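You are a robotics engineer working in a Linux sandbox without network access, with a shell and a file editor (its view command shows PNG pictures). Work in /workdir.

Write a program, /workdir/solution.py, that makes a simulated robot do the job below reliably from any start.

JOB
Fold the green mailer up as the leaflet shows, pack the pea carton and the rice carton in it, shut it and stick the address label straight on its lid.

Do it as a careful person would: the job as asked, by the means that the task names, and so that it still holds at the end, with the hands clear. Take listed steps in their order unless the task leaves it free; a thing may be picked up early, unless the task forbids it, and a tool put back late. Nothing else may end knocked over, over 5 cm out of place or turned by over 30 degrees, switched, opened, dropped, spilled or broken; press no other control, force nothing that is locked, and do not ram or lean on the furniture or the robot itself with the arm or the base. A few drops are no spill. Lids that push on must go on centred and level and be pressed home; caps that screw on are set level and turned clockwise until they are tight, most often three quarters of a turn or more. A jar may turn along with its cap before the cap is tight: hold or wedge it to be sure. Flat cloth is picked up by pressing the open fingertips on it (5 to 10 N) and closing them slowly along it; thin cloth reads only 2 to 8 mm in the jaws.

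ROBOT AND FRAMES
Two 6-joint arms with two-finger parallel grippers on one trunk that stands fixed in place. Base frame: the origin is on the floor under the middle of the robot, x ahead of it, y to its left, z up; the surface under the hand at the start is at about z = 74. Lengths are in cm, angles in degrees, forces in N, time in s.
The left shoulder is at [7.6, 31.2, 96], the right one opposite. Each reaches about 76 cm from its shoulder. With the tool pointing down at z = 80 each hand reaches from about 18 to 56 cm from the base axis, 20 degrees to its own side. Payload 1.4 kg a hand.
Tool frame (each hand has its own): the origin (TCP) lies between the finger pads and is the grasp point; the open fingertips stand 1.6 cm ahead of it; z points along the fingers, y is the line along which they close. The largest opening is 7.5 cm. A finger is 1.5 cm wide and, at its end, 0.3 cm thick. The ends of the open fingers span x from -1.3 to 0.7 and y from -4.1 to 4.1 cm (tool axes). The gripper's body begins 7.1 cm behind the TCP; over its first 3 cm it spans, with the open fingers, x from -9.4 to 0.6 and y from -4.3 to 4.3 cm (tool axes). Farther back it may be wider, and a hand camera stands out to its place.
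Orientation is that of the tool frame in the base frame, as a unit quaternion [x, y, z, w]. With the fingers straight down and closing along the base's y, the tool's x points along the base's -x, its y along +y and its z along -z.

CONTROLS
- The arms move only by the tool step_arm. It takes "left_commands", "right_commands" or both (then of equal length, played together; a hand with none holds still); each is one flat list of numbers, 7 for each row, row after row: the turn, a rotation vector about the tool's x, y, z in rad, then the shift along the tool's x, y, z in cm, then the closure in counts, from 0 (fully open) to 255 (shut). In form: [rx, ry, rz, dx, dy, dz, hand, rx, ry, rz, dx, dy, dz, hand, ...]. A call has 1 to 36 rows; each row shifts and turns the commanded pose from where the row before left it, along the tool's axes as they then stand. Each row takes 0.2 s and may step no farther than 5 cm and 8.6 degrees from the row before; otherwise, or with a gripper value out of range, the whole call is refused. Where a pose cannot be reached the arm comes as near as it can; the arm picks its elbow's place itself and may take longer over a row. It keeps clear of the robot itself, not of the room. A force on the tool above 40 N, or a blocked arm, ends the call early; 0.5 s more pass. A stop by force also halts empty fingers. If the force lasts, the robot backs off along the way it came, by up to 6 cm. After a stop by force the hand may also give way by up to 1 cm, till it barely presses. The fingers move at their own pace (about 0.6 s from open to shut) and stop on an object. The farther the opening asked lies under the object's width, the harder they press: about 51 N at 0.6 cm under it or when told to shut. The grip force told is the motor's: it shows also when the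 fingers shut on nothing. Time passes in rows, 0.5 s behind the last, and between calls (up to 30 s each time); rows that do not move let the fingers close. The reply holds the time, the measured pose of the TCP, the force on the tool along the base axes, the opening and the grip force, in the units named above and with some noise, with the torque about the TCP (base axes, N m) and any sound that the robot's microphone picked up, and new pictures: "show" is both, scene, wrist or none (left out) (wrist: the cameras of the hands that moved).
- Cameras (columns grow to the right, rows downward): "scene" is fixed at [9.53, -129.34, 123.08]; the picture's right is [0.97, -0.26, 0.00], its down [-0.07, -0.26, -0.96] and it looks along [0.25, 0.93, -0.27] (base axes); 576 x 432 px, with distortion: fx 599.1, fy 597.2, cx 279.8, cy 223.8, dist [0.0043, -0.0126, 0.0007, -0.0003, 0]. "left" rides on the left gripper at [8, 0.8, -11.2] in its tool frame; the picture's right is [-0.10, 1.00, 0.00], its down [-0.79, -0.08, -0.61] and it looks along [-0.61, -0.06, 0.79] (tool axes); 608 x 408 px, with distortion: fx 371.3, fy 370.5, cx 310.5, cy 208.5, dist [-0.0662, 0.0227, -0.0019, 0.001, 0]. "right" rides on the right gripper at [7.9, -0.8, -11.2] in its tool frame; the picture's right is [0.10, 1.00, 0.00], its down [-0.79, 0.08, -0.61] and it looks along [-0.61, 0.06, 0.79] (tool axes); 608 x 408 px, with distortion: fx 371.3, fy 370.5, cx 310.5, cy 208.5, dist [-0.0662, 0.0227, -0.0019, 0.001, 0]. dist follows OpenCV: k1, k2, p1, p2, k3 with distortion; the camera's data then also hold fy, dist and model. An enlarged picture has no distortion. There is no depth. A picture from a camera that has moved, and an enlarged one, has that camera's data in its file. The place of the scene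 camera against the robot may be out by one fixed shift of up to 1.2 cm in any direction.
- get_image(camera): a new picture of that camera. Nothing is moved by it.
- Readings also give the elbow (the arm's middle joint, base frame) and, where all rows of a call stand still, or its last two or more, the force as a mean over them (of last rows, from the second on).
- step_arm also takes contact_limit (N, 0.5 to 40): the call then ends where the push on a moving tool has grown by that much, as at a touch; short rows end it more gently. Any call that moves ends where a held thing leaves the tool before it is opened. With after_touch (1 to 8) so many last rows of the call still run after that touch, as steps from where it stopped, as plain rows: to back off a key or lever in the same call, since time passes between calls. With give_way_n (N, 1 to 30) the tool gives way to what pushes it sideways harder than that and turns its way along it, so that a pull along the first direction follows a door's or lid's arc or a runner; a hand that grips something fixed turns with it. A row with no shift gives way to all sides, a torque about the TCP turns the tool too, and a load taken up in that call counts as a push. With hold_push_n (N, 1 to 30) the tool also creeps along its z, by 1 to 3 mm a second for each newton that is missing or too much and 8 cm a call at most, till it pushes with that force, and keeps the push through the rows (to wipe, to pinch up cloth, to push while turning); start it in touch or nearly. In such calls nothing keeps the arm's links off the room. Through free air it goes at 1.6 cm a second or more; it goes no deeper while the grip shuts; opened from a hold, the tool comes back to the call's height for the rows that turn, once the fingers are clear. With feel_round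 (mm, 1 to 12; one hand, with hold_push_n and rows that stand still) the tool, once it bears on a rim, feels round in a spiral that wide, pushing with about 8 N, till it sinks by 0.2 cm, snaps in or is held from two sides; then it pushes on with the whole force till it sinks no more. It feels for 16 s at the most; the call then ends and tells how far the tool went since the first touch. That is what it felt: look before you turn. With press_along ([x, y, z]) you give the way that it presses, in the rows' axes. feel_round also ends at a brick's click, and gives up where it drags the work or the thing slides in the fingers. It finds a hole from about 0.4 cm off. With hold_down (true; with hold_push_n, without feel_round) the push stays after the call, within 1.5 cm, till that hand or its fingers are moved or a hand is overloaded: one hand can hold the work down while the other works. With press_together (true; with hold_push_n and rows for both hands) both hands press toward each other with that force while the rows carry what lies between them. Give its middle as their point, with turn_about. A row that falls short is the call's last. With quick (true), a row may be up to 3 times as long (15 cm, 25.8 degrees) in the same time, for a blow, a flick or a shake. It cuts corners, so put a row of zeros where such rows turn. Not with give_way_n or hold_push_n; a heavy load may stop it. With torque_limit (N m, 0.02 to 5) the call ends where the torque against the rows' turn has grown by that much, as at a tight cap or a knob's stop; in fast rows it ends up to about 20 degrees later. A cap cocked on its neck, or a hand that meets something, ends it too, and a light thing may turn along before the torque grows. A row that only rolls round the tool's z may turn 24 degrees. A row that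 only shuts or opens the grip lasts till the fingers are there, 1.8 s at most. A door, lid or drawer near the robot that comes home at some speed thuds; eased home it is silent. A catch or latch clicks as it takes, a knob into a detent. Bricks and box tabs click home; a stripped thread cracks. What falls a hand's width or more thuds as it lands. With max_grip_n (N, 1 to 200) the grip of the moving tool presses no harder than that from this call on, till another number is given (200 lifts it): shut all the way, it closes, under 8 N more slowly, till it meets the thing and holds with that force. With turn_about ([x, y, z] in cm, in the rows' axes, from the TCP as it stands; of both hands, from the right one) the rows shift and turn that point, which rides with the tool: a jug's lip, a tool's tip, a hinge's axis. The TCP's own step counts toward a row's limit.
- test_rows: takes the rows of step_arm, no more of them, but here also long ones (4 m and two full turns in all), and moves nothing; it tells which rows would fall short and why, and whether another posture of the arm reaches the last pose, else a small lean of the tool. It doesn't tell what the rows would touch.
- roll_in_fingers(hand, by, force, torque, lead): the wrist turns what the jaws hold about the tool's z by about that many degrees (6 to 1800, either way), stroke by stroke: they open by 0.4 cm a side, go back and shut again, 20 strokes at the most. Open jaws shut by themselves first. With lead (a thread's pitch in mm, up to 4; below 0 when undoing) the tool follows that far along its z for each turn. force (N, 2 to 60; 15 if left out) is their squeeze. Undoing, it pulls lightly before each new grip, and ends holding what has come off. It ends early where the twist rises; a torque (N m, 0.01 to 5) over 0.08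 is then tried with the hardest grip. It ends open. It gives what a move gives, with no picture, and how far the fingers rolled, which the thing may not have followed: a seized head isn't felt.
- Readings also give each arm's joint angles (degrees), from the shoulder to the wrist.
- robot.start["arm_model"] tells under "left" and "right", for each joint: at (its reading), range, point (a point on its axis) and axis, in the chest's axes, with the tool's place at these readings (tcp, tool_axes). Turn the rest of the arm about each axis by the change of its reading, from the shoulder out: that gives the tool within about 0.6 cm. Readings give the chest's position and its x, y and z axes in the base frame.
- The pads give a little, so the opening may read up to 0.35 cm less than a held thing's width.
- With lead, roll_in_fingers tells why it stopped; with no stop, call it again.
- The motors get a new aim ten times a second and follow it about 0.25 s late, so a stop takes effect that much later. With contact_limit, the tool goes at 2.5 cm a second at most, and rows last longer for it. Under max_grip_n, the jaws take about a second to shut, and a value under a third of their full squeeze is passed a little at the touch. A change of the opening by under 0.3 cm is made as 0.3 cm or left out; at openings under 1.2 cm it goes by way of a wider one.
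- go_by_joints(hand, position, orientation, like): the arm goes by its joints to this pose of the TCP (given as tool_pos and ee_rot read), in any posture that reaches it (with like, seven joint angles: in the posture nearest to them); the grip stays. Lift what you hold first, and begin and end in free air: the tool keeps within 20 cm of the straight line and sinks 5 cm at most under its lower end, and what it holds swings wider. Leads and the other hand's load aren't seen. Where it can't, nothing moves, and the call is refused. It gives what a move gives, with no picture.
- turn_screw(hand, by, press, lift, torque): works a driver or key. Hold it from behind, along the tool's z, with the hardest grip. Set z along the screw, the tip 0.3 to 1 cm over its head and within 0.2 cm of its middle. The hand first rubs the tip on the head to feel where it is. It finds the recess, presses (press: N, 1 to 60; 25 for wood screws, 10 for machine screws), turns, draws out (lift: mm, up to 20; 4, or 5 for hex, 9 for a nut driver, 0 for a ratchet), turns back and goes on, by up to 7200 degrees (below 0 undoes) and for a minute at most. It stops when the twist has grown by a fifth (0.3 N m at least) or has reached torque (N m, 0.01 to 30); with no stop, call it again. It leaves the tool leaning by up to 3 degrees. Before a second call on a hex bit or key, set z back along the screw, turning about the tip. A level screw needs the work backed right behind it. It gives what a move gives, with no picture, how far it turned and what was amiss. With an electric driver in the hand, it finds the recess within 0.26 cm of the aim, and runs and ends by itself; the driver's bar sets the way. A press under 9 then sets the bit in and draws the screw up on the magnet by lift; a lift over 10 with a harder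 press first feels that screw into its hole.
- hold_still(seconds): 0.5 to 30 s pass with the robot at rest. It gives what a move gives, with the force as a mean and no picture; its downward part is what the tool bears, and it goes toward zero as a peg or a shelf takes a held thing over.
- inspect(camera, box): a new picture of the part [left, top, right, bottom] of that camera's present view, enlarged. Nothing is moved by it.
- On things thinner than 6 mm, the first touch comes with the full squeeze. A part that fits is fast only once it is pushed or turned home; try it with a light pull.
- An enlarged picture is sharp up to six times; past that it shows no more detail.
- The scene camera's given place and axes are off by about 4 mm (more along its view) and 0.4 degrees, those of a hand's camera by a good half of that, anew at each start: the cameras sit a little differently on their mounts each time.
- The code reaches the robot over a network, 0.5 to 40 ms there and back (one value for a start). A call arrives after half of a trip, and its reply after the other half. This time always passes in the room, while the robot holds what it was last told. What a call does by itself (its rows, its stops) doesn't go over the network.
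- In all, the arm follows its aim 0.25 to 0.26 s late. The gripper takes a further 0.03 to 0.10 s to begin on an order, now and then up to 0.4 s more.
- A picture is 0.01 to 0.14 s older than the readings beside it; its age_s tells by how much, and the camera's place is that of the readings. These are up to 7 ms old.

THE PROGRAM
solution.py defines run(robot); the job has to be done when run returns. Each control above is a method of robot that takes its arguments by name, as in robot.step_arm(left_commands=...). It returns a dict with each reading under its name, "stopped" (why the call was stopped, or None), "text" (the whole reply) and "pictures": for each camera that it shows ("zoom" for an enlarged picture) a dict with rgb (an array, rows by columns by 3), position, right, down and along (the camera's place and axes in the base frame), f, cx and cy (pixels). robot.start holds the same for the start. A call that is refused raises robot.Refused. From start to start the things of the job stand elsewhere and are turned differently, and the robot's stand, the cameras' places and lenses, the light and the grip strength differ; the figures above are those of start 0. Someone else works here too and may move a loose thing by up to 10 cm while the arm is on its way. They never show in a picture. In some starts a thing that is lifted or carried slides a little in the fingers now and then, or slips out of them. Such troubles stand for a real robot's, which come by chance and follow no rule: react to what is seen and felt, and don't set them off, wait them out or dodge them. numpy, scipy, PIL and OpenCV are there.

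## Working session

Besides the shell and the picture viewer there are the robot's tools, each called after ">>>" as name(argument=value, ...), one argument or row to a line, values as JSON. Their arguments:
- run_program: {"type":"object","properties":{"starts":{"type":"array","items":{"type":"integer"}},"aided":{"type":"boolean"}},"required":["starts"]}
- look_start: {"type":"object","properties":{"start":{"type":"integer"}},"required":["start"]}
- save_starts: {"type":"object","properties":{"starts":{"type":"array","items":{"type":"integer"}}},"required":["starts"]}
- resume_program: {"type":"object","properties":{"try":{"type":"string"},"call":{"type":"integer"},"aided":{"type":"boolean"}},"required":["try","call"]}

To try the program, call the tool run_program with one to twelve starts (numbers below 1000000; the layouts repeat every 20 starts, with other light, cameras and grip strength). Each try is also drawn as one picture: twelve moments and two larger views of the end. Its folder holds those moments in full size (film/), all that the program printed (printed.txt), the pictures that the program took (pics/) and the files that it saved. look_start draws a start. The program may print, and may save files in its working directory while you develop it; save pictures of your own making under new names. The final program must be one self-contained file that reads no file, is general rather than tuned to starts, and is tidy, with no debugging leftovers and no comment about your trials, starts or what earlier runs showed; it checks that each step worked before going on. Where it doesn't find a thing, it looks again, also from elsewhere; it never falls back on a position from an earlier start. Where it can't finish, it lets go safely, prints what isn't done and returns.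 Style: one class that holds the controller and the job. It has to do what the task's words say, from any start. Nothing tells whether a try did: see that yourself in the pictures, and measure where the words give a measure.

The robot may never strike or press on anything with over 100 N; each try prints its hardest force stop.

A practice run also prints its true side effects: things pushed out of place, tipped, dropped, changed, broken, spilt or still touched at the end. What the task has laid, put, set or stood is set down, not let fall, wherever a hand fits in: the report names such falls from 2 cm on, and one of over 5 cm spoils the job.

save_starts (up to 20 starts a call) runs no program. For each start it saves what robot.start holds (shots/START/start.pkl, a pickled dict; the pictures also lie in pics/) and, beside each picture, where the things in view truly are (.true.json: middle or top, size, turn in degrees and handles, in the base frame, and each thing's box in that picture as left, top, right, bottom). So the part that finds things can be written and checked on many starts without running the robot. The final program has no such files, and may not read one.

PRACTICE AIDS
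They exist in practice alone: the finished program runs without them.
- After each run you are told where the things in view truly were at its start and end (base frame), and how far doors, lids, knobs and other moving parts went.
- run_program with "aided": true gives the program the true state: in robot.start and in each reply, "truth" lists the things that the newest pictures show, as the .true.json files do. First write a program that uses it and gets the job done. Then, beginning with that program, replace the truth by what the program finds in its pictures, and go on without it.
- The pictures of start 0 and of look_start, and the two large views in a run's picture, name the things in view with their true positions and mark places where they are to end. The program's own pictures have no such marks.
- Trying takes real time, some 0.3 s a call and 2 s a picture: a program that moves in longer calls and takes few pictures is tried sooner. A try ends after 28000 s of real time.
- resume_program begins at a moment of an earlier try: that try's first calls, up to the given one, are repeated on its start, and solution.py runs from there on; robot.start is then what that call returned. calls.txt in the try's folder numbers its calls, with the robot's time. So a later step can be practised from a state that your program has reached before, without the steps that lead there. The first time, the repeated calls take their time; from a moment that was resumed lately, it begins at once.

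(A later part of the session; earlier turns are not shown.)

```bash
cd /workdir; cat tools/devtail.py; cat tools/lg.sh; cat tools/rs2.sh; cat tools/mk2.sh
```

```text
import pickle, time, traceback
np.set_printoptions(precision=2, suppress=True, linewidth=200)
SHORT = {'front wall': 'front', 'back wall': 'back', 'tuck flap': 'flap', 'outer wall': 'wall', 'wall top': 'top', 'inner wall': 'inner', 'lid wing': 'wing'}
def abbr(n): return {'front': 'fw', 'back': 'bw', 'lid': 'lid', 'flap': 'tf'}.get(n) or ''.join(w[0] for w in n.replace('wing', 'G').split())
class Spy:
    def __init__(s, robot): s.r = robot; s.start = robot.start; s.Refused = robot.Refused; s.n = 0; s.T = {}; s.fresh = set(); s.take(robot.start); s.pic = None; s.trace = False
    def take(s, r):
        for t in r.get('truth') or []: s.T[t['name']] = t; s.fresh.add(t['name'])
    def __getattr__(s, name):
        def call(**k):
            if name == 'step_arm' and s.trace: k['show'] = 'scene'
            r = getattr(s.r, name)(**k); s.n += 1
            if name == 'step_arm' and s.trace: s.fresh = set(); s.take(r)
            elif name in ('get_image', 'inspect'): s.take(r); s.pic = list(r['pictures'].values())[0]
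            else: s.fresh = set()
            if r.get('stopped'): s.log('   STOP', r['stopped'][:130])
            if name == 'test_rows': print('TEST', r['text'][:150], file=open('tests.txt', 'a'))
            return r
        return call
class Dev(MailerJob):
    SNAP = set(); SPLIT = set(); TRACE = set(); told = {}
    def __init__(s, robot):
        s.snaps = []; s.logf = open('log.txt', 'w'); s.nrec = 0; s.depth = 0; s.stepname = 'survey'; s.last_views = []; s.t0 = time.time(); s.rec = open('rec.pkl', 'wb')
        spy = Spy(robot); spy.log = lambda *a: print(f'[{spy.n}]', *a, file=s.logf, flush=True); pickle.dump({k: v for k, v in robot.start.items() if k != 'truth'}, open('start.pkl', 'wb'))
        if 'left_tool_pos' not in robot.start or 'pictures' not in robot.start or 'scene' not in robot.start['pictures']:
            r = spy.hold_still(seconds=0.5); p = spy.get_image(camera='scene'); spy.start = dict(robot.start, **{k: v for k, v in r.items() if k not in ('pictures', 'arm_model')}); spy.start['pictures'] = p['pictures']
        super().__init__(spy)
    def log(s, *a): print(f'[{s.robot.n}]', *a, file=s.logf, flush=True)
    def truth(s):
        T = s.robot.T; o = {}
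        if 'green mailer' not in T: return None
        m = T['green mailer']; o = dict(x=m['centre'][0], y=m['centre'][1], yaw=(m['yaw'] + 270) % 360 - 180, tilt=m.get('tilt', 0))
        for n, t in T.items():
            if 'now' in t and n.startswith('green mailer '):
                k = n[13:]
                for a, b in SHORT.items(): k = k.replace(a, b)
                o[k] = t['now']; o[k + '?'] = n not in s.robot.fresh
        return o
    def angles(s):
        t = s.truth()
        return ' '.join(f"{abbr(k)}={t[k]:.0f}{'?' * t[k + '?']}" for k in PANELS if k in t and abs(t[k]) > 2.5) + f" | {t['x']} {t['y']} {t['yaw']:.0f}" if t else ''
    def view(s, camera, picture=None):
        v = super().view(camera, picture); p = picture or s.robot.pic; v['rgb'] = p['rgb']
        v['rec'] = dict(camera=camera, pic={k: x for k, x in p.items() if k != 'rgb'}, jpg=cv2.imencode('.jpg', p['rgb'][..., ::-1], [1, 96])[1], reading={k: x for k, x in s.reading.items() if k.startswith(('left_', 'right_'))}, force={h: s.aim[h]['force'] for h in HANDS})
        return v
    def record(s, what, views, **k):
        pickle.dump(dict(what=what, step=s.stepname, n=s.robot.n, views=[v['rec'] for v in views], T=dict(s.robot.T), truth=s.truth(), cal=s.calibration, cov=s.covariance, gain=dict(s.gain), **k), s.rec); s.rec.flush()
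    def see_mailer(s, views, angles, *a, **k):
        before = dict(s.mailer); s.record('mailer', views, angles=angles, a=a, k=k, before=before); ok = super().see_mailer(views, angles, *a, **k); t = s.truth(); m = s.mailer
        e = f"err {m['x'] - t['x']:.2f} {m['y'] - t['y']:.2f} {m['yaw'] - t['yaw']:.1f}" if t else f"at {m['x']:.1f} {m['y']:.1f} {m['yaw']:.1f}"
        s.log('LOOK', ok, e, ' '.join(f"{abbr(n)}={m.get(n, 0):.0f}" for n in [*angles, 'base']), '|| true', s.angles())
        if not k.get('learn'): s.shot(views[-1]['rgb'], s.stepname)
        return ok
    def see_thing(s, views, kind, guess, *a):
        r = super().see_thing(views, kind, guess, *a); s.record('thing', views, kind=kind, guess=guess, a=a); s.thing(kind, r); return r
    def thing(s, kind, r):
        t = s.robot.T.get({'label': 'address label'}.get(kind, kind + ' carton'))
        if r and t:
            c = vec(r['x'], r['y'], TABLE + r['z']) + (kind == 'label') * (rz(r['yaw']) @ ry(r.get('pitch', 0)) @ vec(1.55, 0, 0))
            s.log('THING', kind, 'err', c - t['centre'], round((r['yaw'] - t['yaw'] - 90 * (kind == 'label') + 90) % 180 - 90, 1), 'true', t['centre'], t['yaw'], t.get('tilt'), {k: round(r[k], 1) for k in ('pitch', 'roll', 'bend') if k in r})
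        else: s.log('THING', kind, r and {k: round(float(x), 1) for k, x in r.items()}, t and t['centre'])
    def fit(s, views, kind, state, free, learn=False):
        r = super().fit(views, kind, state, free, learn)
        if 'pitch' in free: s.record('held', views, kind=kind, guess=state, free=free); s.thing(kind, r[0]); s.log('  doubt', {k: round(x, 2) for k, x in r[1].items()}, r[2]); s.shot(views[0 if kind == 'label' else 1]['rgb'], 'held')
        return r
    def find_table_edge(s, views): x = super().find_table_edge(views); s.record('edge', views); s.log('EDGE', x); return x
    def news(s):
        t = s.truth(); o = []
        if not t: return ''
        for k, v in t.items():
            if k[-1] != '?' and abs(v - s.told.get(k, 0)) >= (0.3 if k in 'xy' else 2 if k == 'yaw' else 4): s.told[k] = v; o.append(f"{k if k in ('x', 'y', 'yaw', 'tilt') else abbr(k)}={v:.{int(k in 'xy')}f}")
        for k in ('pea carton', 'rice carton', 'address label', 'label feeder'):
            c = s.robot.T.get(k, {}).get('centre')
            if c and np.linalg.norm(vec(*c) - s.told.setdefault(k, c)) > 0.6: s.told[k] = c; o.append(f"{k[:4]}{c}{s.robot.T[k]['yaw']}/{s.robot.T[k].get('tilt', '')}")
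        return '>> ' + ' '.join(o) if o else ''
    def move(s, work=(), other=(), tag=None, **k):
        fr = traceback.extract_stack(limit=3); outer = tag is None; tag = tag or (fr[-2].name if fr[-2].name not in ('both', 'press') else fr[-3].name + '.' + fr[-2].name)
        s.robot.trace = tag not in ('park.both',) and (s.TRACE is True or s.stepname.split()[0] in s.TRACE)
        if outer and tag in s.SPLIT and not any(h in k for h in HANDS):
            for i in range(max(len(work), len(other))): s.move(work[i:i + 1], other[i:i + 1], tag=tag, **k); s.snap(tag)
            return
        try: super().move(work, other, **k)
        finally:
            hs = [h for h in HANDS if k.get(h) or (work and h == s.work) or (other and h == s.other)]
            def one(h):
                want = s.local(h, s.aim[h]['place'] + s.aim[h]['axes'] @ s.aim[h]['offset']); F = s.local(h, s.origin + s.reading[h + '_wrist_force'])
                return f"{h[0].upper()}{np.round(s.tip(h), 1)} d{np.round(s.tip(h) - want, 1)} F{np.round(F).astype(int)} w{s.width(h):.2f}g{s.reading[h + '_grasp_force']:.0f} a{np.degrees(np.linalg.norm(rotvec(s.pose(h)[1] @ s.aim[h]['axes'].T))):.0f}"
            extra = [l[:110] for l in s.reading['text'].split('\n') if any(w in l for w in ('reach', 'short', 'heard', 'stopped', 'thud'))]
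            s.log(' ', tag, *[one(h) for h in hs], *extra, s.news())
            if tag in s.SNAP: s.snap(tag)
    def snap(s, tag, size=20, camera='scene'):
        if camera == 'scene': s.zoom(s.origin + s.axes @ vec(0, 0, 5), size)
        else: s.robot.get_image(camera=camera)
        s.shot(s.robot.pic['rgb'], tag); n = s.news(); n and s.log('    ', n)
    def shot(s, im, tag):
        im = cv2.resize(im, (384, 280), interpolation=cv2.INTER_AREA); im = (255 * (im / 255.) ** 0.75).astype('u1'); cv2.putText(im, f'{s.robot.n} {tag}', (5, 18), 0, 0.6, (255, 255, 0), 2)
        s.snaps.append(im); k = (len(s.snaps) - 1) // 20; ims = s.snaps[20 * k:]; ims = ims + [im * 0] * (-len(ims) % 5)
        cv2.imwrite(f'sheet{k}.jpg', np.vstack([np.hstack(ims[i:i + 5]) for i in range(0, len(ims), 5)])[..., ::-1])
    def state(s): return dict(calibration=s.calibration.round(3).tolist(), spread=s.covariance.round(5).tolist(), gain={k: v.round(3).tolist() for k, v in s.gain.items()}, mailer={k: round(float(v), 2) for k, v in s.mailer.items()}, found={n: {k: round(float(v), 2) for k, v in f.items()} for n, f in s.found.items()}, edge=s.edge, work=s.work)
    def restore(s, d):
        s.calibration = vec(*d['calibration']); s.covariance = np.array(d['spread']) + 1e-4 * np.eye(len(SPREAD)); s.gain = {k: vec(*v) for k, v in d['gain'].items()}; s.mailer = d['mailer']; s.found = d['found']; s.edge = d['edge']; s.use(d['work']); s.set_frame(s.mailer)
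        for h in HANDS: s.restart(h)
        s.resync()
    def succeeds(s, step, arguments, attempt):
        s.stepname = step.__name__ + ''.join(' ' + str(a)[0] for a in arguments[:1]); k = [(b, c) for a, b, c, d in MailerJob.steps(s)].index((step, arguments))
        if attempt == 0 and k == 0: s.log('CAL', s.calibration, '\n sd', np.sqrt(np.diag(s.covariance)))
        pickle.dump(dict(n=s.robot.n, k=k, attempt=attempt, state=s.state()), open(f'state{k}_{attempt}.pkl', 'wb')); s.log('STEP', k, s.stepname, attempt, 't', s.reading['clock'], 'real', round(time.time() - s.t0))
        try: ok = step(*arguments, attempt)
        except (RuntimeError, s.robot.Refused) as e:
            s.log('RAISED', str(e)[:200]); s.snap('raised'); ok = False; s.retreat(); s.look()
        s.log('DONE' if ok else 'FAILED', s.stepname, s.angles())
        if not ok: print('FAILED', s.stepname, attempt, s.robot.n)
        return ok
    FIRST, LAST, TRIES = 0, 99, 9
    def steps(s): return [(a, b, c, min(d, s.TRIES + 2 * (b == s.place_blank))) for a, b, c, d in super().steps()[s.FIRST:s.LAST + 1]]
#!/bin/bash
# lg.sh run from to : log lines of calls from..to
awk -v a=$2 -v b=$3 '{n=substr($1,2)+0} n>=a && n<=b' /workdir/runs/$1/log.txt | sed 's/  */ /g; s/\[ /[/g; s/\. / /g; s/\.\]/]/g; s/ w0.00g[0-9]*//g; s/(the readings.*//' | cut -c1-${4:-210}
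#!/bin/bash
# rs2.sh "<statements on j>" extrafile|- RUN:k_attempt:LAST ...   (one build for several resumes, told apart by the clock)
cd /workdir; S="$1"; X=$2; shift 2
(python3 - "$@" <<'P'
import pickle,sys
o=[]
for a in sys.argv[1:]:
    run,k,last=a.split(':'); d=pickle.load(open(f'/workdir/runs/{run}/state{k}.pkl','rb'))
    t=[float(l.split()[1]) for l in open(f'/workdir/runs/{run}/calls.txt') if l.split()[0]==str(d['n'])][0]
    print(run,d['n'],t,file=sys.stderr); o.append((t,int(k.split('_')[0]),int(last),d['state']))
print('STATES =',repr(o))
P
[ "$X" != - ] && cat $X
cat <<P
def run(robot):
    _, first, last, state = min(STATES, key=lambda e: abs(e[0] - robot.start['clock']))
    j = Dev(robot); j.restore(state); j.survey = lambda: None; j.FIRST = first; j.LAST = last; j.TRIES = 1
    ${S:-pass}
    j.run(); j.log('END', j.reading['clock'])
P
) > /tmp/exp.py; tools/mk2.sh exp /tmp/exp.py
#!/bin/bash
# mk2.sh final | mk2.sh dev "<statements on j>" | mk2.sh exp file
cd /workdir
if [ $1 = final ]; then cat src/[a-e]_*.py src/z_run.py > solution.py
elif [ $1 = exp ]; then (cat src/[a-e]_*.py tools/devtail.py $2) > solution.py; else
(cat src/[a-e]_*.py tools/devtail.py; echo "def run(robot):"; echo "    j = Dev(robot)"; echo "    ${2:-pass}"; echo "    j.run(); j.log('END', j.reading['clock'])") > solution.py; fi
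python3 -m pyflakes solution.py 2>/dev/null || python3 -c "import ast;ast.parse(open('solution.py').read())"
```

```bash
cd /workdir; for s in 105 109 112 114 102; do echo == $s; grep -E "STEP (8|9|10|11|12|13|14|15)|FAILED|RAISED|STOP" runs/094_start$s/log.txt | cut -c1-150; done
```

```text
== 105
[185] FAILED fold_side l fw=88? bw=88? lbe=90 lfe=90 lw=90 lt=90 li=89 rbe=87? rfe=89 | 40.4 4.0 -2
[207] FAILED fold_side l fw=90? bw=90? lbe=90? lfe=90 lw=90 lt=90 li=89 rbe=86 rfe=89 | 41.3 3.9 -2
[258] STEP 8 pack p 0 t 627.2 real 1326
[278] STEP 9 pack r 0 t 657.8 real 1374
[286]    STOP stopped in row 5 (left hand): the held thing left the tool; the commanded pose is now the measured one
[286] RAISED stopped in row 5 (left hand): the held thing left the tool; the commanded pose is now the measured one
[295] FAILED pack r fw=91? bw=90? lbe=90? lfe=90 lw=90 lt=90 li=89 rbe=90? rfe=90 rw=90 rt=74 ri=105 rG=-7 | 41.6 0.0 1
[295] STEP 9 pack r 1 t 682.5 real 1402
[317] STEP 10 crease_wings 0 t 712.3 real 1449
[326] STEP 11 fold_wing r 0 t 736.7 real 1502
[340] STEP 12 fold_wing l 0 t 765.7 real 1550
[354] STEP 13 crease_flap 0 t 794.5 real 1603
[367] STEP 14 shut_lid 0 t 823.0 real 1651
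[370]    STOP stopped in row 6 (left hand): the held thing left the tool; the commanded pose is now the measured one
[384] FAILED shut_lid fw=90? bw=91? lid=32 tf=81 lbe=90 lfe=90 lw=90 lt=90 li=89 lG=91 rbe=90? rfe=90? rw=90 rt=74 ri=105 rG=91 | 39.6 4.9 2
[384] STEP 14 shut_lid 1 t 856.0 real 1696
[397] STEP 15 stick_label 0 t 887.5 real 1735
== 109
[147]    STOP stopped in row 10 (left hand): the force on the tool passed its limit at 40 N (the readings are from after the stop); the commande
[188]    STOP stopped in row 30 (right hand): the held thing left the tool; the commanded pose is now the measured one
[203] STEP 8 pack p 0 t 472.6 real 998
[223] STEP 9 pack r 0 t 504.5 real 1051
[243] STEP 10 crease_wings 0 t 532.9 real 1097
[252] STEP 11 fold_wing r 0 t 558.7 real 1160
[266] STEP 12 fold_wing l 0 t 588.2 real 1217
[280] STEP 13 crease_flap 0 t 617.4 real 1273
[293] STEP 14 shut_lid 0 t 645.2 real 1341
[295]    STOP stopped in row 8 (right hand): the held thing left the tool; the commanded pose is now the measured one
[309] FAILED shut_lid fw=90 bw=91 lid=20 tf=73 lbe=90 lfe=90? lw=90 lt=74 li=104 lG=91 rbe=90? rfe=90? rw=90 rt=88 ri=92 rG=89 | 33.4 -13.9 9
[309] STEP 14 shut_lid 1 t 675.6 real 1412
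[322] STEP 15 stick_label 0 t 707.5 real 1470
== 112
[52] FAILED place_blank  | 44.7 -4.1 -5
[185]    STOP stopped in row 29 (left hand): the held thing left the tool; the commanded pose is now the measured one
[216]    STOP stopped in row 30 (right hand): the held thing left the tool; the commanded pose is now the measured one
[231] STEP 8 pack p 0 t 501.5 real 988
[251] STEP 9 pack r 0 t 533.0 real 1037
[271] STEP 10 crease_wings 0 t 564.0 real 1083
[280] STEP 11 fold_wing r 0 t 590.2 real 1141
[294] STEP 12 fold_wing l 0 t 619.5 real 1196
[308] STEP 13 crease_flap 0 t 648.7 real 1250
[321] STEP 14 shut_lid 0 t 676.5 real 1313
[323]    STOP stopped in row 6 (right hand): the held thing left the tool; the commanded pose is now the measured one
[334] STEP 15 stick_label 0 t 706.6 real 1370
== 114
[63]    STOP stopped in row 17 (right hand): the force on the tool passed its limit at 40 N (the readings are from after the stop); the command
[210] FAILED fold_side r fw=91? bw=90? lbe=90? lfe=90 lw=90 lt=90 li=90? rbe=90 rfe=90 rw=90 rt=90 ri=89 rG=-6 | 39.2 3.1 0
[231] FAILED fold_side r fw=90? bw=90? lbe=90? lfe=90 lw=90 lt=89 li=90 rbe=90? rfe=90 rw=90 rt=91 ri=88 rG=-6 | 39.8 3.2 2
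[252] STEP 8 pack p 0 t 603.9 real 1284
[272] STEP 9 pack r 0 t 637.5 real 1344
[296] STEP 10 crease_wings 0 t 672.6 real 1400
[309] STEP 11 fold_wing r 0 t 702.0 real 1459
[327] STEP 12 fold_wing l 0 t 736.6 real 1523
[345] STEP 13 crease_flap 0 t 769.0 real 1578
[369] RAISED the mailer is not to be seen
== 102
[57] FAILED place_blank  | 46.0 -10.5 -8
[227]    STOP stopped in row 29 (right hand): the held thing left the tool; the commanded pose is now the measured one
[242] STEP 8 pack p 0 t 519.4 real 1130
[262] STEP 9 pack r 0 t 551.2 real 1180
[282] STEP 10 crease_wings 0 t 583.1 real 1234
[291] STEP 11 fold_wing r 0 t 609.0 real 1299
[305] STEP 12 fold_wing l 0 t 638.1 real 1359
[319] STEP 13 crease_flap 0 t 667.2 real 1414
[332] STEP 14 shut_lid 0 t 695.5 real 1473
[360] FAILED shut_lid fw=90 bw=91 lid=53 lbe=90? lfe=90? lw=90 lt=76 li=103 lG=92 rbe=90? rfe=90? rw=90 rt=91 ri=88 rG=94 | 46.7 -11.4 1
[360] STEP 14 shut_lid 1 t 754.8 real 1600
[376]    STOP stopped in row 9 (right hand): the force on the tool passed its limit at 40 N (the readings are from after the stop); the commande
[387] FAILED shut_lid fw=90 bw=91? lid=53 lbe=90? lfe=90? lw=90 lt=76 li=103 lG=92 rbe=90? rfe=90 rw=90 rt=91 ri=88 rG=94 | 52.7 -12.0 29
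[387] STEP 14 shut_lid 2 t 817.3 real 1693
[400]    STOP stopped in row 11 (right hand): the force on the tool passed its limit at 40 N (the readings are from after the stop); the command
[406]    STOP stopped in row 4 (right hand): the force on the tool passed its limit at 40 N (the readings are from after the stop); the commande
[415] FAILED shut_lid fw=90 bw=91? lid=51 lbe=90? lfe=90? lw=90 lt=76 li=104 lG=92 rbe=90? rfe=90 rw=90 rt=91 ri=88 rG=94 | 55.1 -10.1 41
```

```bash
cd /workdir; tools/lg.sh 094_start109 280 322 230; echo; tools/lg.sh 094_start105 354 397 230
```

```text
[280] see_wings L[-4.8 -15.1 20.9] d[0.2 -0.1 -0.1] F[6 7 3] w7.50g0 a0 
[280] DONE fold_wing l fw=90? bw=90? lbe=90 lfe=90 lw=90 lt=75 li=104 lG=91 rbe=90? rfe=90? rw=90? rt=88 ri=92? rG=92 | 40.3 -9.5 -1
[280] STEP 13 crease_flap 0 t 617.4 real 1273
[281] hold_carton L[-3 -6.3 13 ] d[-0 -0.1 0 ] F[-5 -6 -1] a0 R[2.1 -22.2 21 ] d[0.1 -0.2 0 ] F[-3 3 -1] w5.00g0 a4 
[282] hold_carton.press L[-2 -3.3 5.3] d[0 0.1 0.2] F[0 -1 2] a0 
[283] hold_carton.press L[-2.2 -3.6 3.4] d[-0.2 -0.2 0.3] F[-2 -2 16] a0 
[284] crease_flap R[5.9 -6 20.1] d[-0.2 0.2 -0.2] F[2 -1 0] w0.20g58 a0 
[285] crease_flap R[9.2 -6.1 16.7] d[-0.2 0.1 0.3] F[-8 -3 11] w0.20g59 a1 >> tf=102 lid=-19
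[287] crease_flap R[2.8 -5.9 18.8] d[-0.1 0.3 -0.1] F[-1 0 -1] w0.20g58 a1 >> bw=91 tf=52 lid=4
[288] crease_flap R[3.6 -12.2 19.5] d[0.2 -0 0.4] F[-2 3 -1] w2.95g0 a1 >> lid=-2
[289] crease_flap L[-1.9 -3.5 12.6] d[0.1 -0 -0.1] F[0 0 -3] a0 
[290] park.both L[-2.8 -19 19.2] d[0.2 -0 0.2] F[-3 -2 -1] w7.50g0 a0 R[-2.9 -19 19 ] d[0.1 0 0 ] F[-3 -2 -2] w7.50g0 a0 
[293] LOOK True err 0.17 -0.10 -0.7 tf=56 lid=-1 lG=89 rG=92 b=0 || true fw=90? bw=91? tf=54 lbe=90? lfe=90 lw=90 lt=75 li=104 lG=91 rbe=90? rfe=90 rw=90 rt=88 ri=92 rG=92 | 40.5 -9.5 0
[293] DONE crease_flap fw=90? bw=91? tf=54 lbe=90? lfe=90 lw=90 lt=75 li=104 lG=91 rbe=90? rfe=90 rw=90 rt=88 ri=92 rG=92 | 40.5 -9.5 0
[293] STEP 14 shut_lid 0 t 645.2 real 1341
[294] shut_lid L[-3.9 -25.2 17 ] d[0.1 -0.2 -0 ] F[2 1 1] w7.50g0 a0 R[-0.2 -1.8 13.8] d[2.5 0.2 0.9] F[3 1 5] w3.74g1 a6 >> tf=128 lid=15
[295] STOP stopped in row 8 (right hand): the held thing left the tool; the commanded pose is now the measured one
[296] move R[-1.4 -1.7 9 ] d[1.9 0.3 2.4] F[-3 -2 10] w3.54g4 a6 >> x=38.1 tf=134 lid=38 pea [38.7, -13.1, 75.7]178.0/0 rice[38.8, -5.4, 75.7]179.0/0
[296] shut_lid R[-1.4 -1.7 9 ] d[1.9 0.3 2.4] F[-3 -2 10] w3.54g4 a6 
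[297] shut_lid L[1 -9.1 7.9] d[3.5 -2.8 0.4] F[4 -6 6] a9 >> y=-9.8 li=104
[298] shut_lid R[-4.3 -25 17 ] d[-0.3 0 -0 ] F[0 1 -1] w7.50g0 a0 >> x=33.7 y=-13.5 yaw=8 tf=73 lid=17 pea [34.8, -16.8, 75.7]-174.0/0 rice[34.0, -9.0, 75.7]-173.0/0
[299] shut_lid L[-6.5 -10.5 0.6] d[-4 -4.2 -5 ] F[1 0 2] a13 >> x=33.4 y=-13.9 rice[33.6, -9.5, 75.7]-172.0/0
[300] shut_lid L[-6.3 -10.5 12.4] d[0.2 -0 -0.2] F[-1 0 -3] a0 
[301] park.both L[-3 -19.2 19 ] d[0 -0.2 0 ] F[-3 -1 -3] w7.50g0 a0 R[-3 -18.8 19 ] d[-0 0.2 -0 ] F[-5 -1 -2] w7.50g0 a0 
[306] LOOK True err 0.13 -0.19 -0.4 lid=21 tf=76 b=0 || true fw=90 bw=91 lid=20 tf=73 lbe=90 lfe=90? lw=90 lt=74 li=104 lG=91 rbe=90? rfe=90? rw=90 rt=88 ri=92 rG=89 | 33.4 -13.9 9
[309] LOOK True err 0.27 -0.20 -0.7 lid=22 tf=74 lG=91 rG=95 b=0 || true fw=90 bw=91 lid=20 tf=73 lbe=90 lfe=90? lw=90 lt=74 li=104 lG=91 rbe=90? rfe=90? rw=90 rt=88 ri=92 rG=89 | 33.4 -13.9 9
[309] FAILED shut_lid fw=90 bw=91 lid=20 tf=73 lbe=90 lfe=90? lw=90 lt=74 li=104 lG=91 rbe=90? rfe=90? rw=90 rt=88 ri=92 rG=89 | 33.4 -13.9 9
[309] STEP 14 shut_lid 1 t 675.6 real 1412
[310] see_wings L[-4.2 -24.9 17 ] d[-0.2 0.1 0 ] F[2 3 1] w7.50g0 a0 R[-3.9 -1.9 22.9] d[0.1 0.1 -0.1] F[-1 -1 -2] w7.50g0 a0 
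[311] LOOK True err -0.12 -0.09 0.0 lid=20 lG=92 rG=91 b=0 || true fw=90 bw=91? lid=20 tf=73 lbe=90? lfe=90 lw=90 lt=74 li=104 lG=91 rbe=90? rfe=90? rw=90 rt=88 ri=92 rG=89 | 33.4 -13.9 9
[312] see_wings R[-5.1 -15.1 20.9] d[-0.1 -0.1 -0.1] F[1 0 3] w7.50g0 a1 
[313] shut_lid L[-4 -24.9 17 ] d[-0 0.1 -0 ] F[1 1 1] w7.50g0 a0 R[-1.7 -2 13 ] d[1 -0 0.1] F[0 1 3] w3.73g1 a2 >> tf=117 lid=32
[314] shut_lid R[-3.6 -1.9 6.4] d[-0.2 0.1 -0.2] F[-1 -1 5] w3.47g2 a0 >> x=33.7 tf=112 lid=78
[315] shut_lid L[-2.8 -6.7 7.7] d[-0.3 -0.4 0.2] F[-2 -5 8] a1 
[316] shut_lid R[-4.1 -25.1 17 ] d[-0.1 -0.1 0 ] F[-4 4 -2] w7.50g0 a0 >> tf=96 lid=82
[317] shut_lid L[-2.9 -7.2 5.6] d[-0.4 -0.9 0 ] F[-2 -3 20] a2 >> tf=88 lid=91
[318] shut_lid L[-3.1 -7 12.8] d[-0.2 0.2 0.2] F[3 2 -2] a0 
[319] park.both L[-3.1 -19 19.2] d[-0.1 -0 0.2] F[-3 -4 -2] w7.50g0 a0 R[-2.7 -19.1 19.1] d[0.3 -0.1 0.1] F[-3 1 -1] w7.50g0 a0 
[322] LOOK True err 0.21 -0.17 -0.9 lid=87 tf=88 b=0 || true fw=89 bw=91 lid=91 tf=88 lbe=90? lfe=90 lw=90 lt=74 li=105 lG=91 rbe=90? rfe=90? rw=90 rt=88 ri=92 rG=89 | 33.6 -14.0 9
[322] DONE shut_lid fw=89 bw=91 lid=91 tf=88 lbe=90? lfe=90 lw=90 lt=74 li=105 lG=91 rbe=90? rfe=90? rw=90 rt=88 ri=92 rG=89 | 33.6 -14.0 9
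[322] STEP 15 stick_label 0 t 707.5 real 1470

[354] see_wings L[-5.1 -14.7 21 ] d[-0.1 0.3 0 ] F[3 3 2] w7.23g0 a0 
[354] DONE fold_wing l fw=91? bw=90? lbe=90? lfe=90 lw=90 lt=90 li=89 lG=91 rbe=90? rfe=90? rw=90 rt=74 ri=105? rG=91 | 42.1 0.0 0
[354] STEP 13 crease_flap 0 t 794.5 real 1603
[355] hold_carton L[1.9 -21.9 20.9] d[-0.1 0.1 -0.1] F[-5 1 -1] w5.06g0 a0 R[-2.8 -6.3 13.1] d[0.2 -0.1 0.1] F[-4 -3 0] a0 
[356] hold_carton.press R[-2 -3.6 5 ] d[-0 -0.2 -0.1] F[-1 -1 4] a0 
[357] hold_carton.press R[-2.3 -3.7 3.1] d[-0.3 -0.3 -0 ] F[-2 -1 19] a1 
[358] crease_flap L[6.3 -5.9 20.3] d[0.2 0.3 0 ] F[-3 -1 0] w0.22g52 a1 >> pea [42.2, -3.5, 75.7]179.0/0
[359] crease_flap L[9.3 -6.2 16.8] d[-0.1 0 0.3] F[-6 -3 10] w0.19g53 a1 >> tf=102 lid=-18
[361] crease_flap L[2.9 -6 19 ] d[-0 0.2 0 ] F[3 -1 0] w0.19g53 a1 >> tf=53 lid=4
[362] crease_flap L[3.4 -12.1 19.2] d[-0 0.1 0.2] F[3 2 -2] w3.01g0 a1 >> lid=-2
[363] crease_flap R[-2 -3.7 12.5] d[0.2 -0 -0.1] F[-1 -1 -3] a0 
[364] park.both L[-3 -18.8 18.9] d[0 0.2 -0.1] F[-3 -2 -1] w7.49g0 a0 R[-3.1 -19.1 19.1] d[-0.1 -0.1 0.1] F[0 0 -3] w7.49g0 a0 
[367] LOOK True err 0.31 -0.03 0.4 tf=70 lid=1 lG=107 rG=98 b=0 || true fw=90? bw=91? tf=55 lbe=90? lfe=90 lw=90 lt=90 li=89 lG=91 rbe=90? rfe=90 rw=90 rt=74 ri=105 rG=91 | 42.1 0.0 0
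[367] DONE crease_flap fw=90? bw=91? tf=55 lbe=90? lfe=90 lw=90 lt=90 li=89 lG=91 rbe=90? rfe=90 rw=90 rt=74 ri=105 rG=91 | 42.1 0.0 0
[367] STEP 14 shut_lid 0 t 823.0 real 1651
[369] shut_lid L[-0.1 -1.8 13.7] d[2.6 0.2 0.8] F[4 1 5] w3.71g1 a6 R[-4 -25.1 17 ] d[-0 -0.1 -0 ] F[4 1 1] w7.49g0 a0 >> tf=130 lid=15
[370] STOP stopped in row 6 (left hand): the held thing left the tool; the commanded pose is now the measured one
[371] move L[-1.1 -1.5 9.3] d[2.1 0.5 2.8] F[-1 -2 7] w3.49g3 a6 >> x=41.1 tf=137 lid=42 pea [41.5, -3.5, 75.7]-179.0/0 rice[41.0, 4.2, 75.7]-179.0/0
[371] shut_lid L[-1.1 -1.5 9.3] d[2.1 0.5 2.8] F[-1 -2 7] w3.49g3 a6 
[372] shut_lid R[-3.4 -7.8 6.6] d[-0.9 -1.5 -0.9] F[-4 -6 5] a4 >> x=41.9 y=2.0 rG=97 tf=145 lid=65 pea [42.4, -1.5, 75.7]-179.0/0 rice[41.9, 6.2, 75.7]-179.0/0
[373] shut_lid L[-4 -25.2 17 ] d[-0 -0.2 0 ] F[-4 0 -2] w7.49g0 a1 >> x=39.0 y=4.2 rG=91 tf=81 lid=30 pea [39.4, 0.6, 75.7]180.0/0 rice[39.1, 8.3, 75.7]179.0/0
[374] shut_lid R[-7.6 -10.2 0.8] d[-5.1 -3.9 -4.8] F[0 0 1] a14 >> x=39.6 y=4.9 pea [40.1, 1.2, 75.7]-179.0/0 rice[39.6, 9.0, 75.7]-179.0/0
[375] shut_lid R[-7.4 -10.2 12.7] d[0.2 -0 0.2] F[-1 0 -4] a0 
[376] park.both L[-3 -19.2 18.9] d[0 -0.2 -0.1] F[-4 -2 -1] w7.49g0 a0 R[-2.9 -19 19.2] d[0.1 -0 0.2] F[-2 0 -3] w7.49g0 a0 
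[381] LOOK True err 0.37 0.08 -0.9 lid=34 tf=78 b=0 || true fw=90? bw=91? lid=32 tf=81 lbe=90 lfe=90 lw=90 lt=90 li=89 lG=91 rbe=90? rfe=90? rw=90 rt=74 ri=105 rG=91 | 39.6 4.9 2
[384] LOOK True err 0.38 0.06 -0.7 lid=34 tf=77 lG=107 rG=103 b=0 || true fw=90? bw=91? lid=32 tf=81 lbe=90 lfe=90 lw=90 lt=90 li=89 lG=91 rbe=90? rfe=90? rw=90 rt=74 ri=105 rG=91 | 39.6 4.9 2
[384] FAILED shut_lid fw=90? bw=91? lid=32 tf=81 lbe=90 lfe=90 lw=90 lt=90 li=89 lG=91 rbe=90? rfe=90? rw=90 rt=74 ri=105 rG=91 | 39.6 4.9 2
[384] STEP 14 shut_lid 1 t 856.0 real 1696
[385] see_wings L[-4 -2.1 22.9] d[-0 -0.1 -0.1] F[-1 -2 0] w7.49g0 a0 R[-4.1 -25 17.1] d[-0.1 -0 0.1] F[2 1 0] w7.49g0 a0 
[386] LOOK True err -0.32 0.06 -0.8 lid=30 lG=89 rG=94 b=0 || true fw=90 bw=91? lid=32 tf=81 lbe=90? lfe=90 lw=90? lt=90 li=89 lG=91 rbe=90? rfe=90? rw=90 rt=74 ri=105 rG=91 | 39.6 4.9 2
[387] see_wings L[-5.1 -14.9 21 ] d[-0.1 0.1 0 ] F[5 3 2] w7.49g0 a0 
[388] shut_lid L[-1.6 -2.6 12.4] d[1.1 -0.6 -0.6] F[-1 1 3] w3.65g1 a3 R[-4 -24.9 17 ] d[0 0.1 0 ] F[3 -1 1] w7.49g0 a0 >> x=40.6 yaw=-2 tf=110 lid=41 pea [40.8, 1.2, 75.7]177.0/0 rice[40.8, 9.0, 75.7]178.0/0
[389] shut_lid L[-2.5 -2.2 6.8] d[0.3 -0.2 0.3] F[-3 -2 7] w3.49g0 a1 >> x=41.0 tf=105 lid=76
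[390] shut_lid R[-2.8 -6.4 7.6] d[-0.3 -0.1 0.1] F[1 0 5] a1 >> lid=81
[391] shut_lid L[-4.1 -24.9 17 ] d[-0.1 0.1 -0 ] F[-5 0 -2] w7.49g0 a0 >> tf=96
[392] shut_lid R[-3.5 -7.1 5.3] d[-1 -0.8 -0.3] F[-3 -3 20] a3 >> y=4.6 tf=89 lid=91
[393] shut_lid R[-3.3 -7 12.5] d[0.2 0.2 -0.2] F[0 0 -2] a1 
[394] park.both L[-3 -19 19] d[0 -0 -0] F[-6 -2 -4] w7.49g0 a0 R[-2.9 -19 18.9] d[0.1 0 -0.1] F[-3 -1 -2] w7.49g0 a0 
[397] LOOK True err 0.28 -0.06 -0.8 lid=105 tf=65 b=0 || true fw=89 bw=91 lid=91 tf=89 lbe=90? lfe=90 lw=90 lt=90 li=89 lG=91 rbe=90? rfe=90? rw=90 rt=74 ri=105 rG=91 | 41.0 4.6 -1
[397] DONE shut_lid fw=89 bw=91 lid=91 tf=89 lbe=90? lfe=90 lw=90 lt=90 li=89 lG=91 rbe=90? rfe=90? rw=90 rt=74 ri=105 rG=91 | 41.0 4.6 -1
[397] STEP 15 stick_label 0 t 887.5 real 1735
```

```bash
cd /workdir; tools/lg.sh 094_start112 321 334 230; grep -l "shut_lid" runs/*/log.txt | tr '\n' ' '
```

```text
[321] LOOK True err 0.20 -0.09 -0.1 tf=54 lid=0 lG=92 rG=94 b=0 || true fw=90? bw=91? tf=54 lbe=90 lfe=90 lw=90 lt=88 li=91 lG=93 rbe=90? rfe=90 rw=90 rt=89 ri=90? rG=92 | 43.3 -4.2 0
[321] DONE crease_flap fw=90? bw=91? tf=54 lbe=90 lfe=90 lw=90 lt=88 li=91 lG=93 rbe=90? rfe=90 rw=90 rt=89 ri=90? rG=92 | 43.3 -4.2 0
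[321] STEP 14 shut_lid 0 t 676.5 real 1313
[322] shut_lid L[-3.9 -25 16.9] d[0.1 0 -0.1] F[3 1 1] w7.51g0 a0 R[-0.2 -2 14 ] d[2.5 -0 1.1] F[3 1 4] w3.70g1 a6 >> tf=126 lid=15
[323] STOP stopped in row 6 (right hand): the held thing left the tool; the commanded pose is now the measured one
[324] move R[-2.7 -1.9 7.6] d[0.8 0.1 1 ] F[-2 -1 7] w3.27g2 a2 >> x=42.7 tf=143 lid=65
[324] shut_lid R[-2.7 -1.9 7.6] d[0.8 0.1 1 ] F[-2 -1 7] w3.27g2 a2 
[325] shut_lid L[-2.5 -6.2 7.9] d[-0 0.1 0.4] F[-3 -1 4] a0 >> lid=75
[326] shut_lid R[-4.2 -25.2 17.1] d[-0.2 -0.2 0.1] F[-6 2 -2] w7.51g0 a0 >> y=-4.4 tf=101
[327] shut_lid L[-3.1 -6.8 5.4] d[-0.6 -0.5 -0.2] F[-2 -1 20] a2 >> tf=89 lid=91
[328] shut_lid L[-3.2 -6.7 12.6] d[-0.1 0.1 -0.1] F[0 -1 -3] a1 
[329] park.both L[-3.1 -19 19.2] d[-0.1 0 0.2] F[0 1 -1] w7.51g0 a0 R[-2.9 -18.9 18.7] d[0.1 0.1 -0.3] F[-3 -2 -2] w7.51g0 a0 
[334] LOOK True err 0.14 -0.06 -0.6 lid=93 tf=84 b=0 || true fw=89 bw=91 lid=91 tf=89 lbe=90 lfe=90 lw=90 lt=88 li=91 lG=92 rbe=90? rfe=90? rw=90 rt=89 ri=90 rG=92 | 42.9 -4.2 1
[334] DONE shut_lid fw=89 bw=91 lid=91 tf=89 lbe=90 lfe=90 lw=90 lt=88 li=91 lG=92 rbe=90? rfe=90? rw=90 rt=89 ri=90 rG=92 | 42.9 -4.2 1
[334] STEP 15 stick_label 0 t 706.6 real 1370
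runs/077_start105/log.txt runs/077_start108/log.txt runs/077_start111/log.txt runs/084_start105/log.txt runs/094_start102/log.txt runs/094_start105/log.txt runs/094_start109/log.txt runs/094_start112/log.txt 
```

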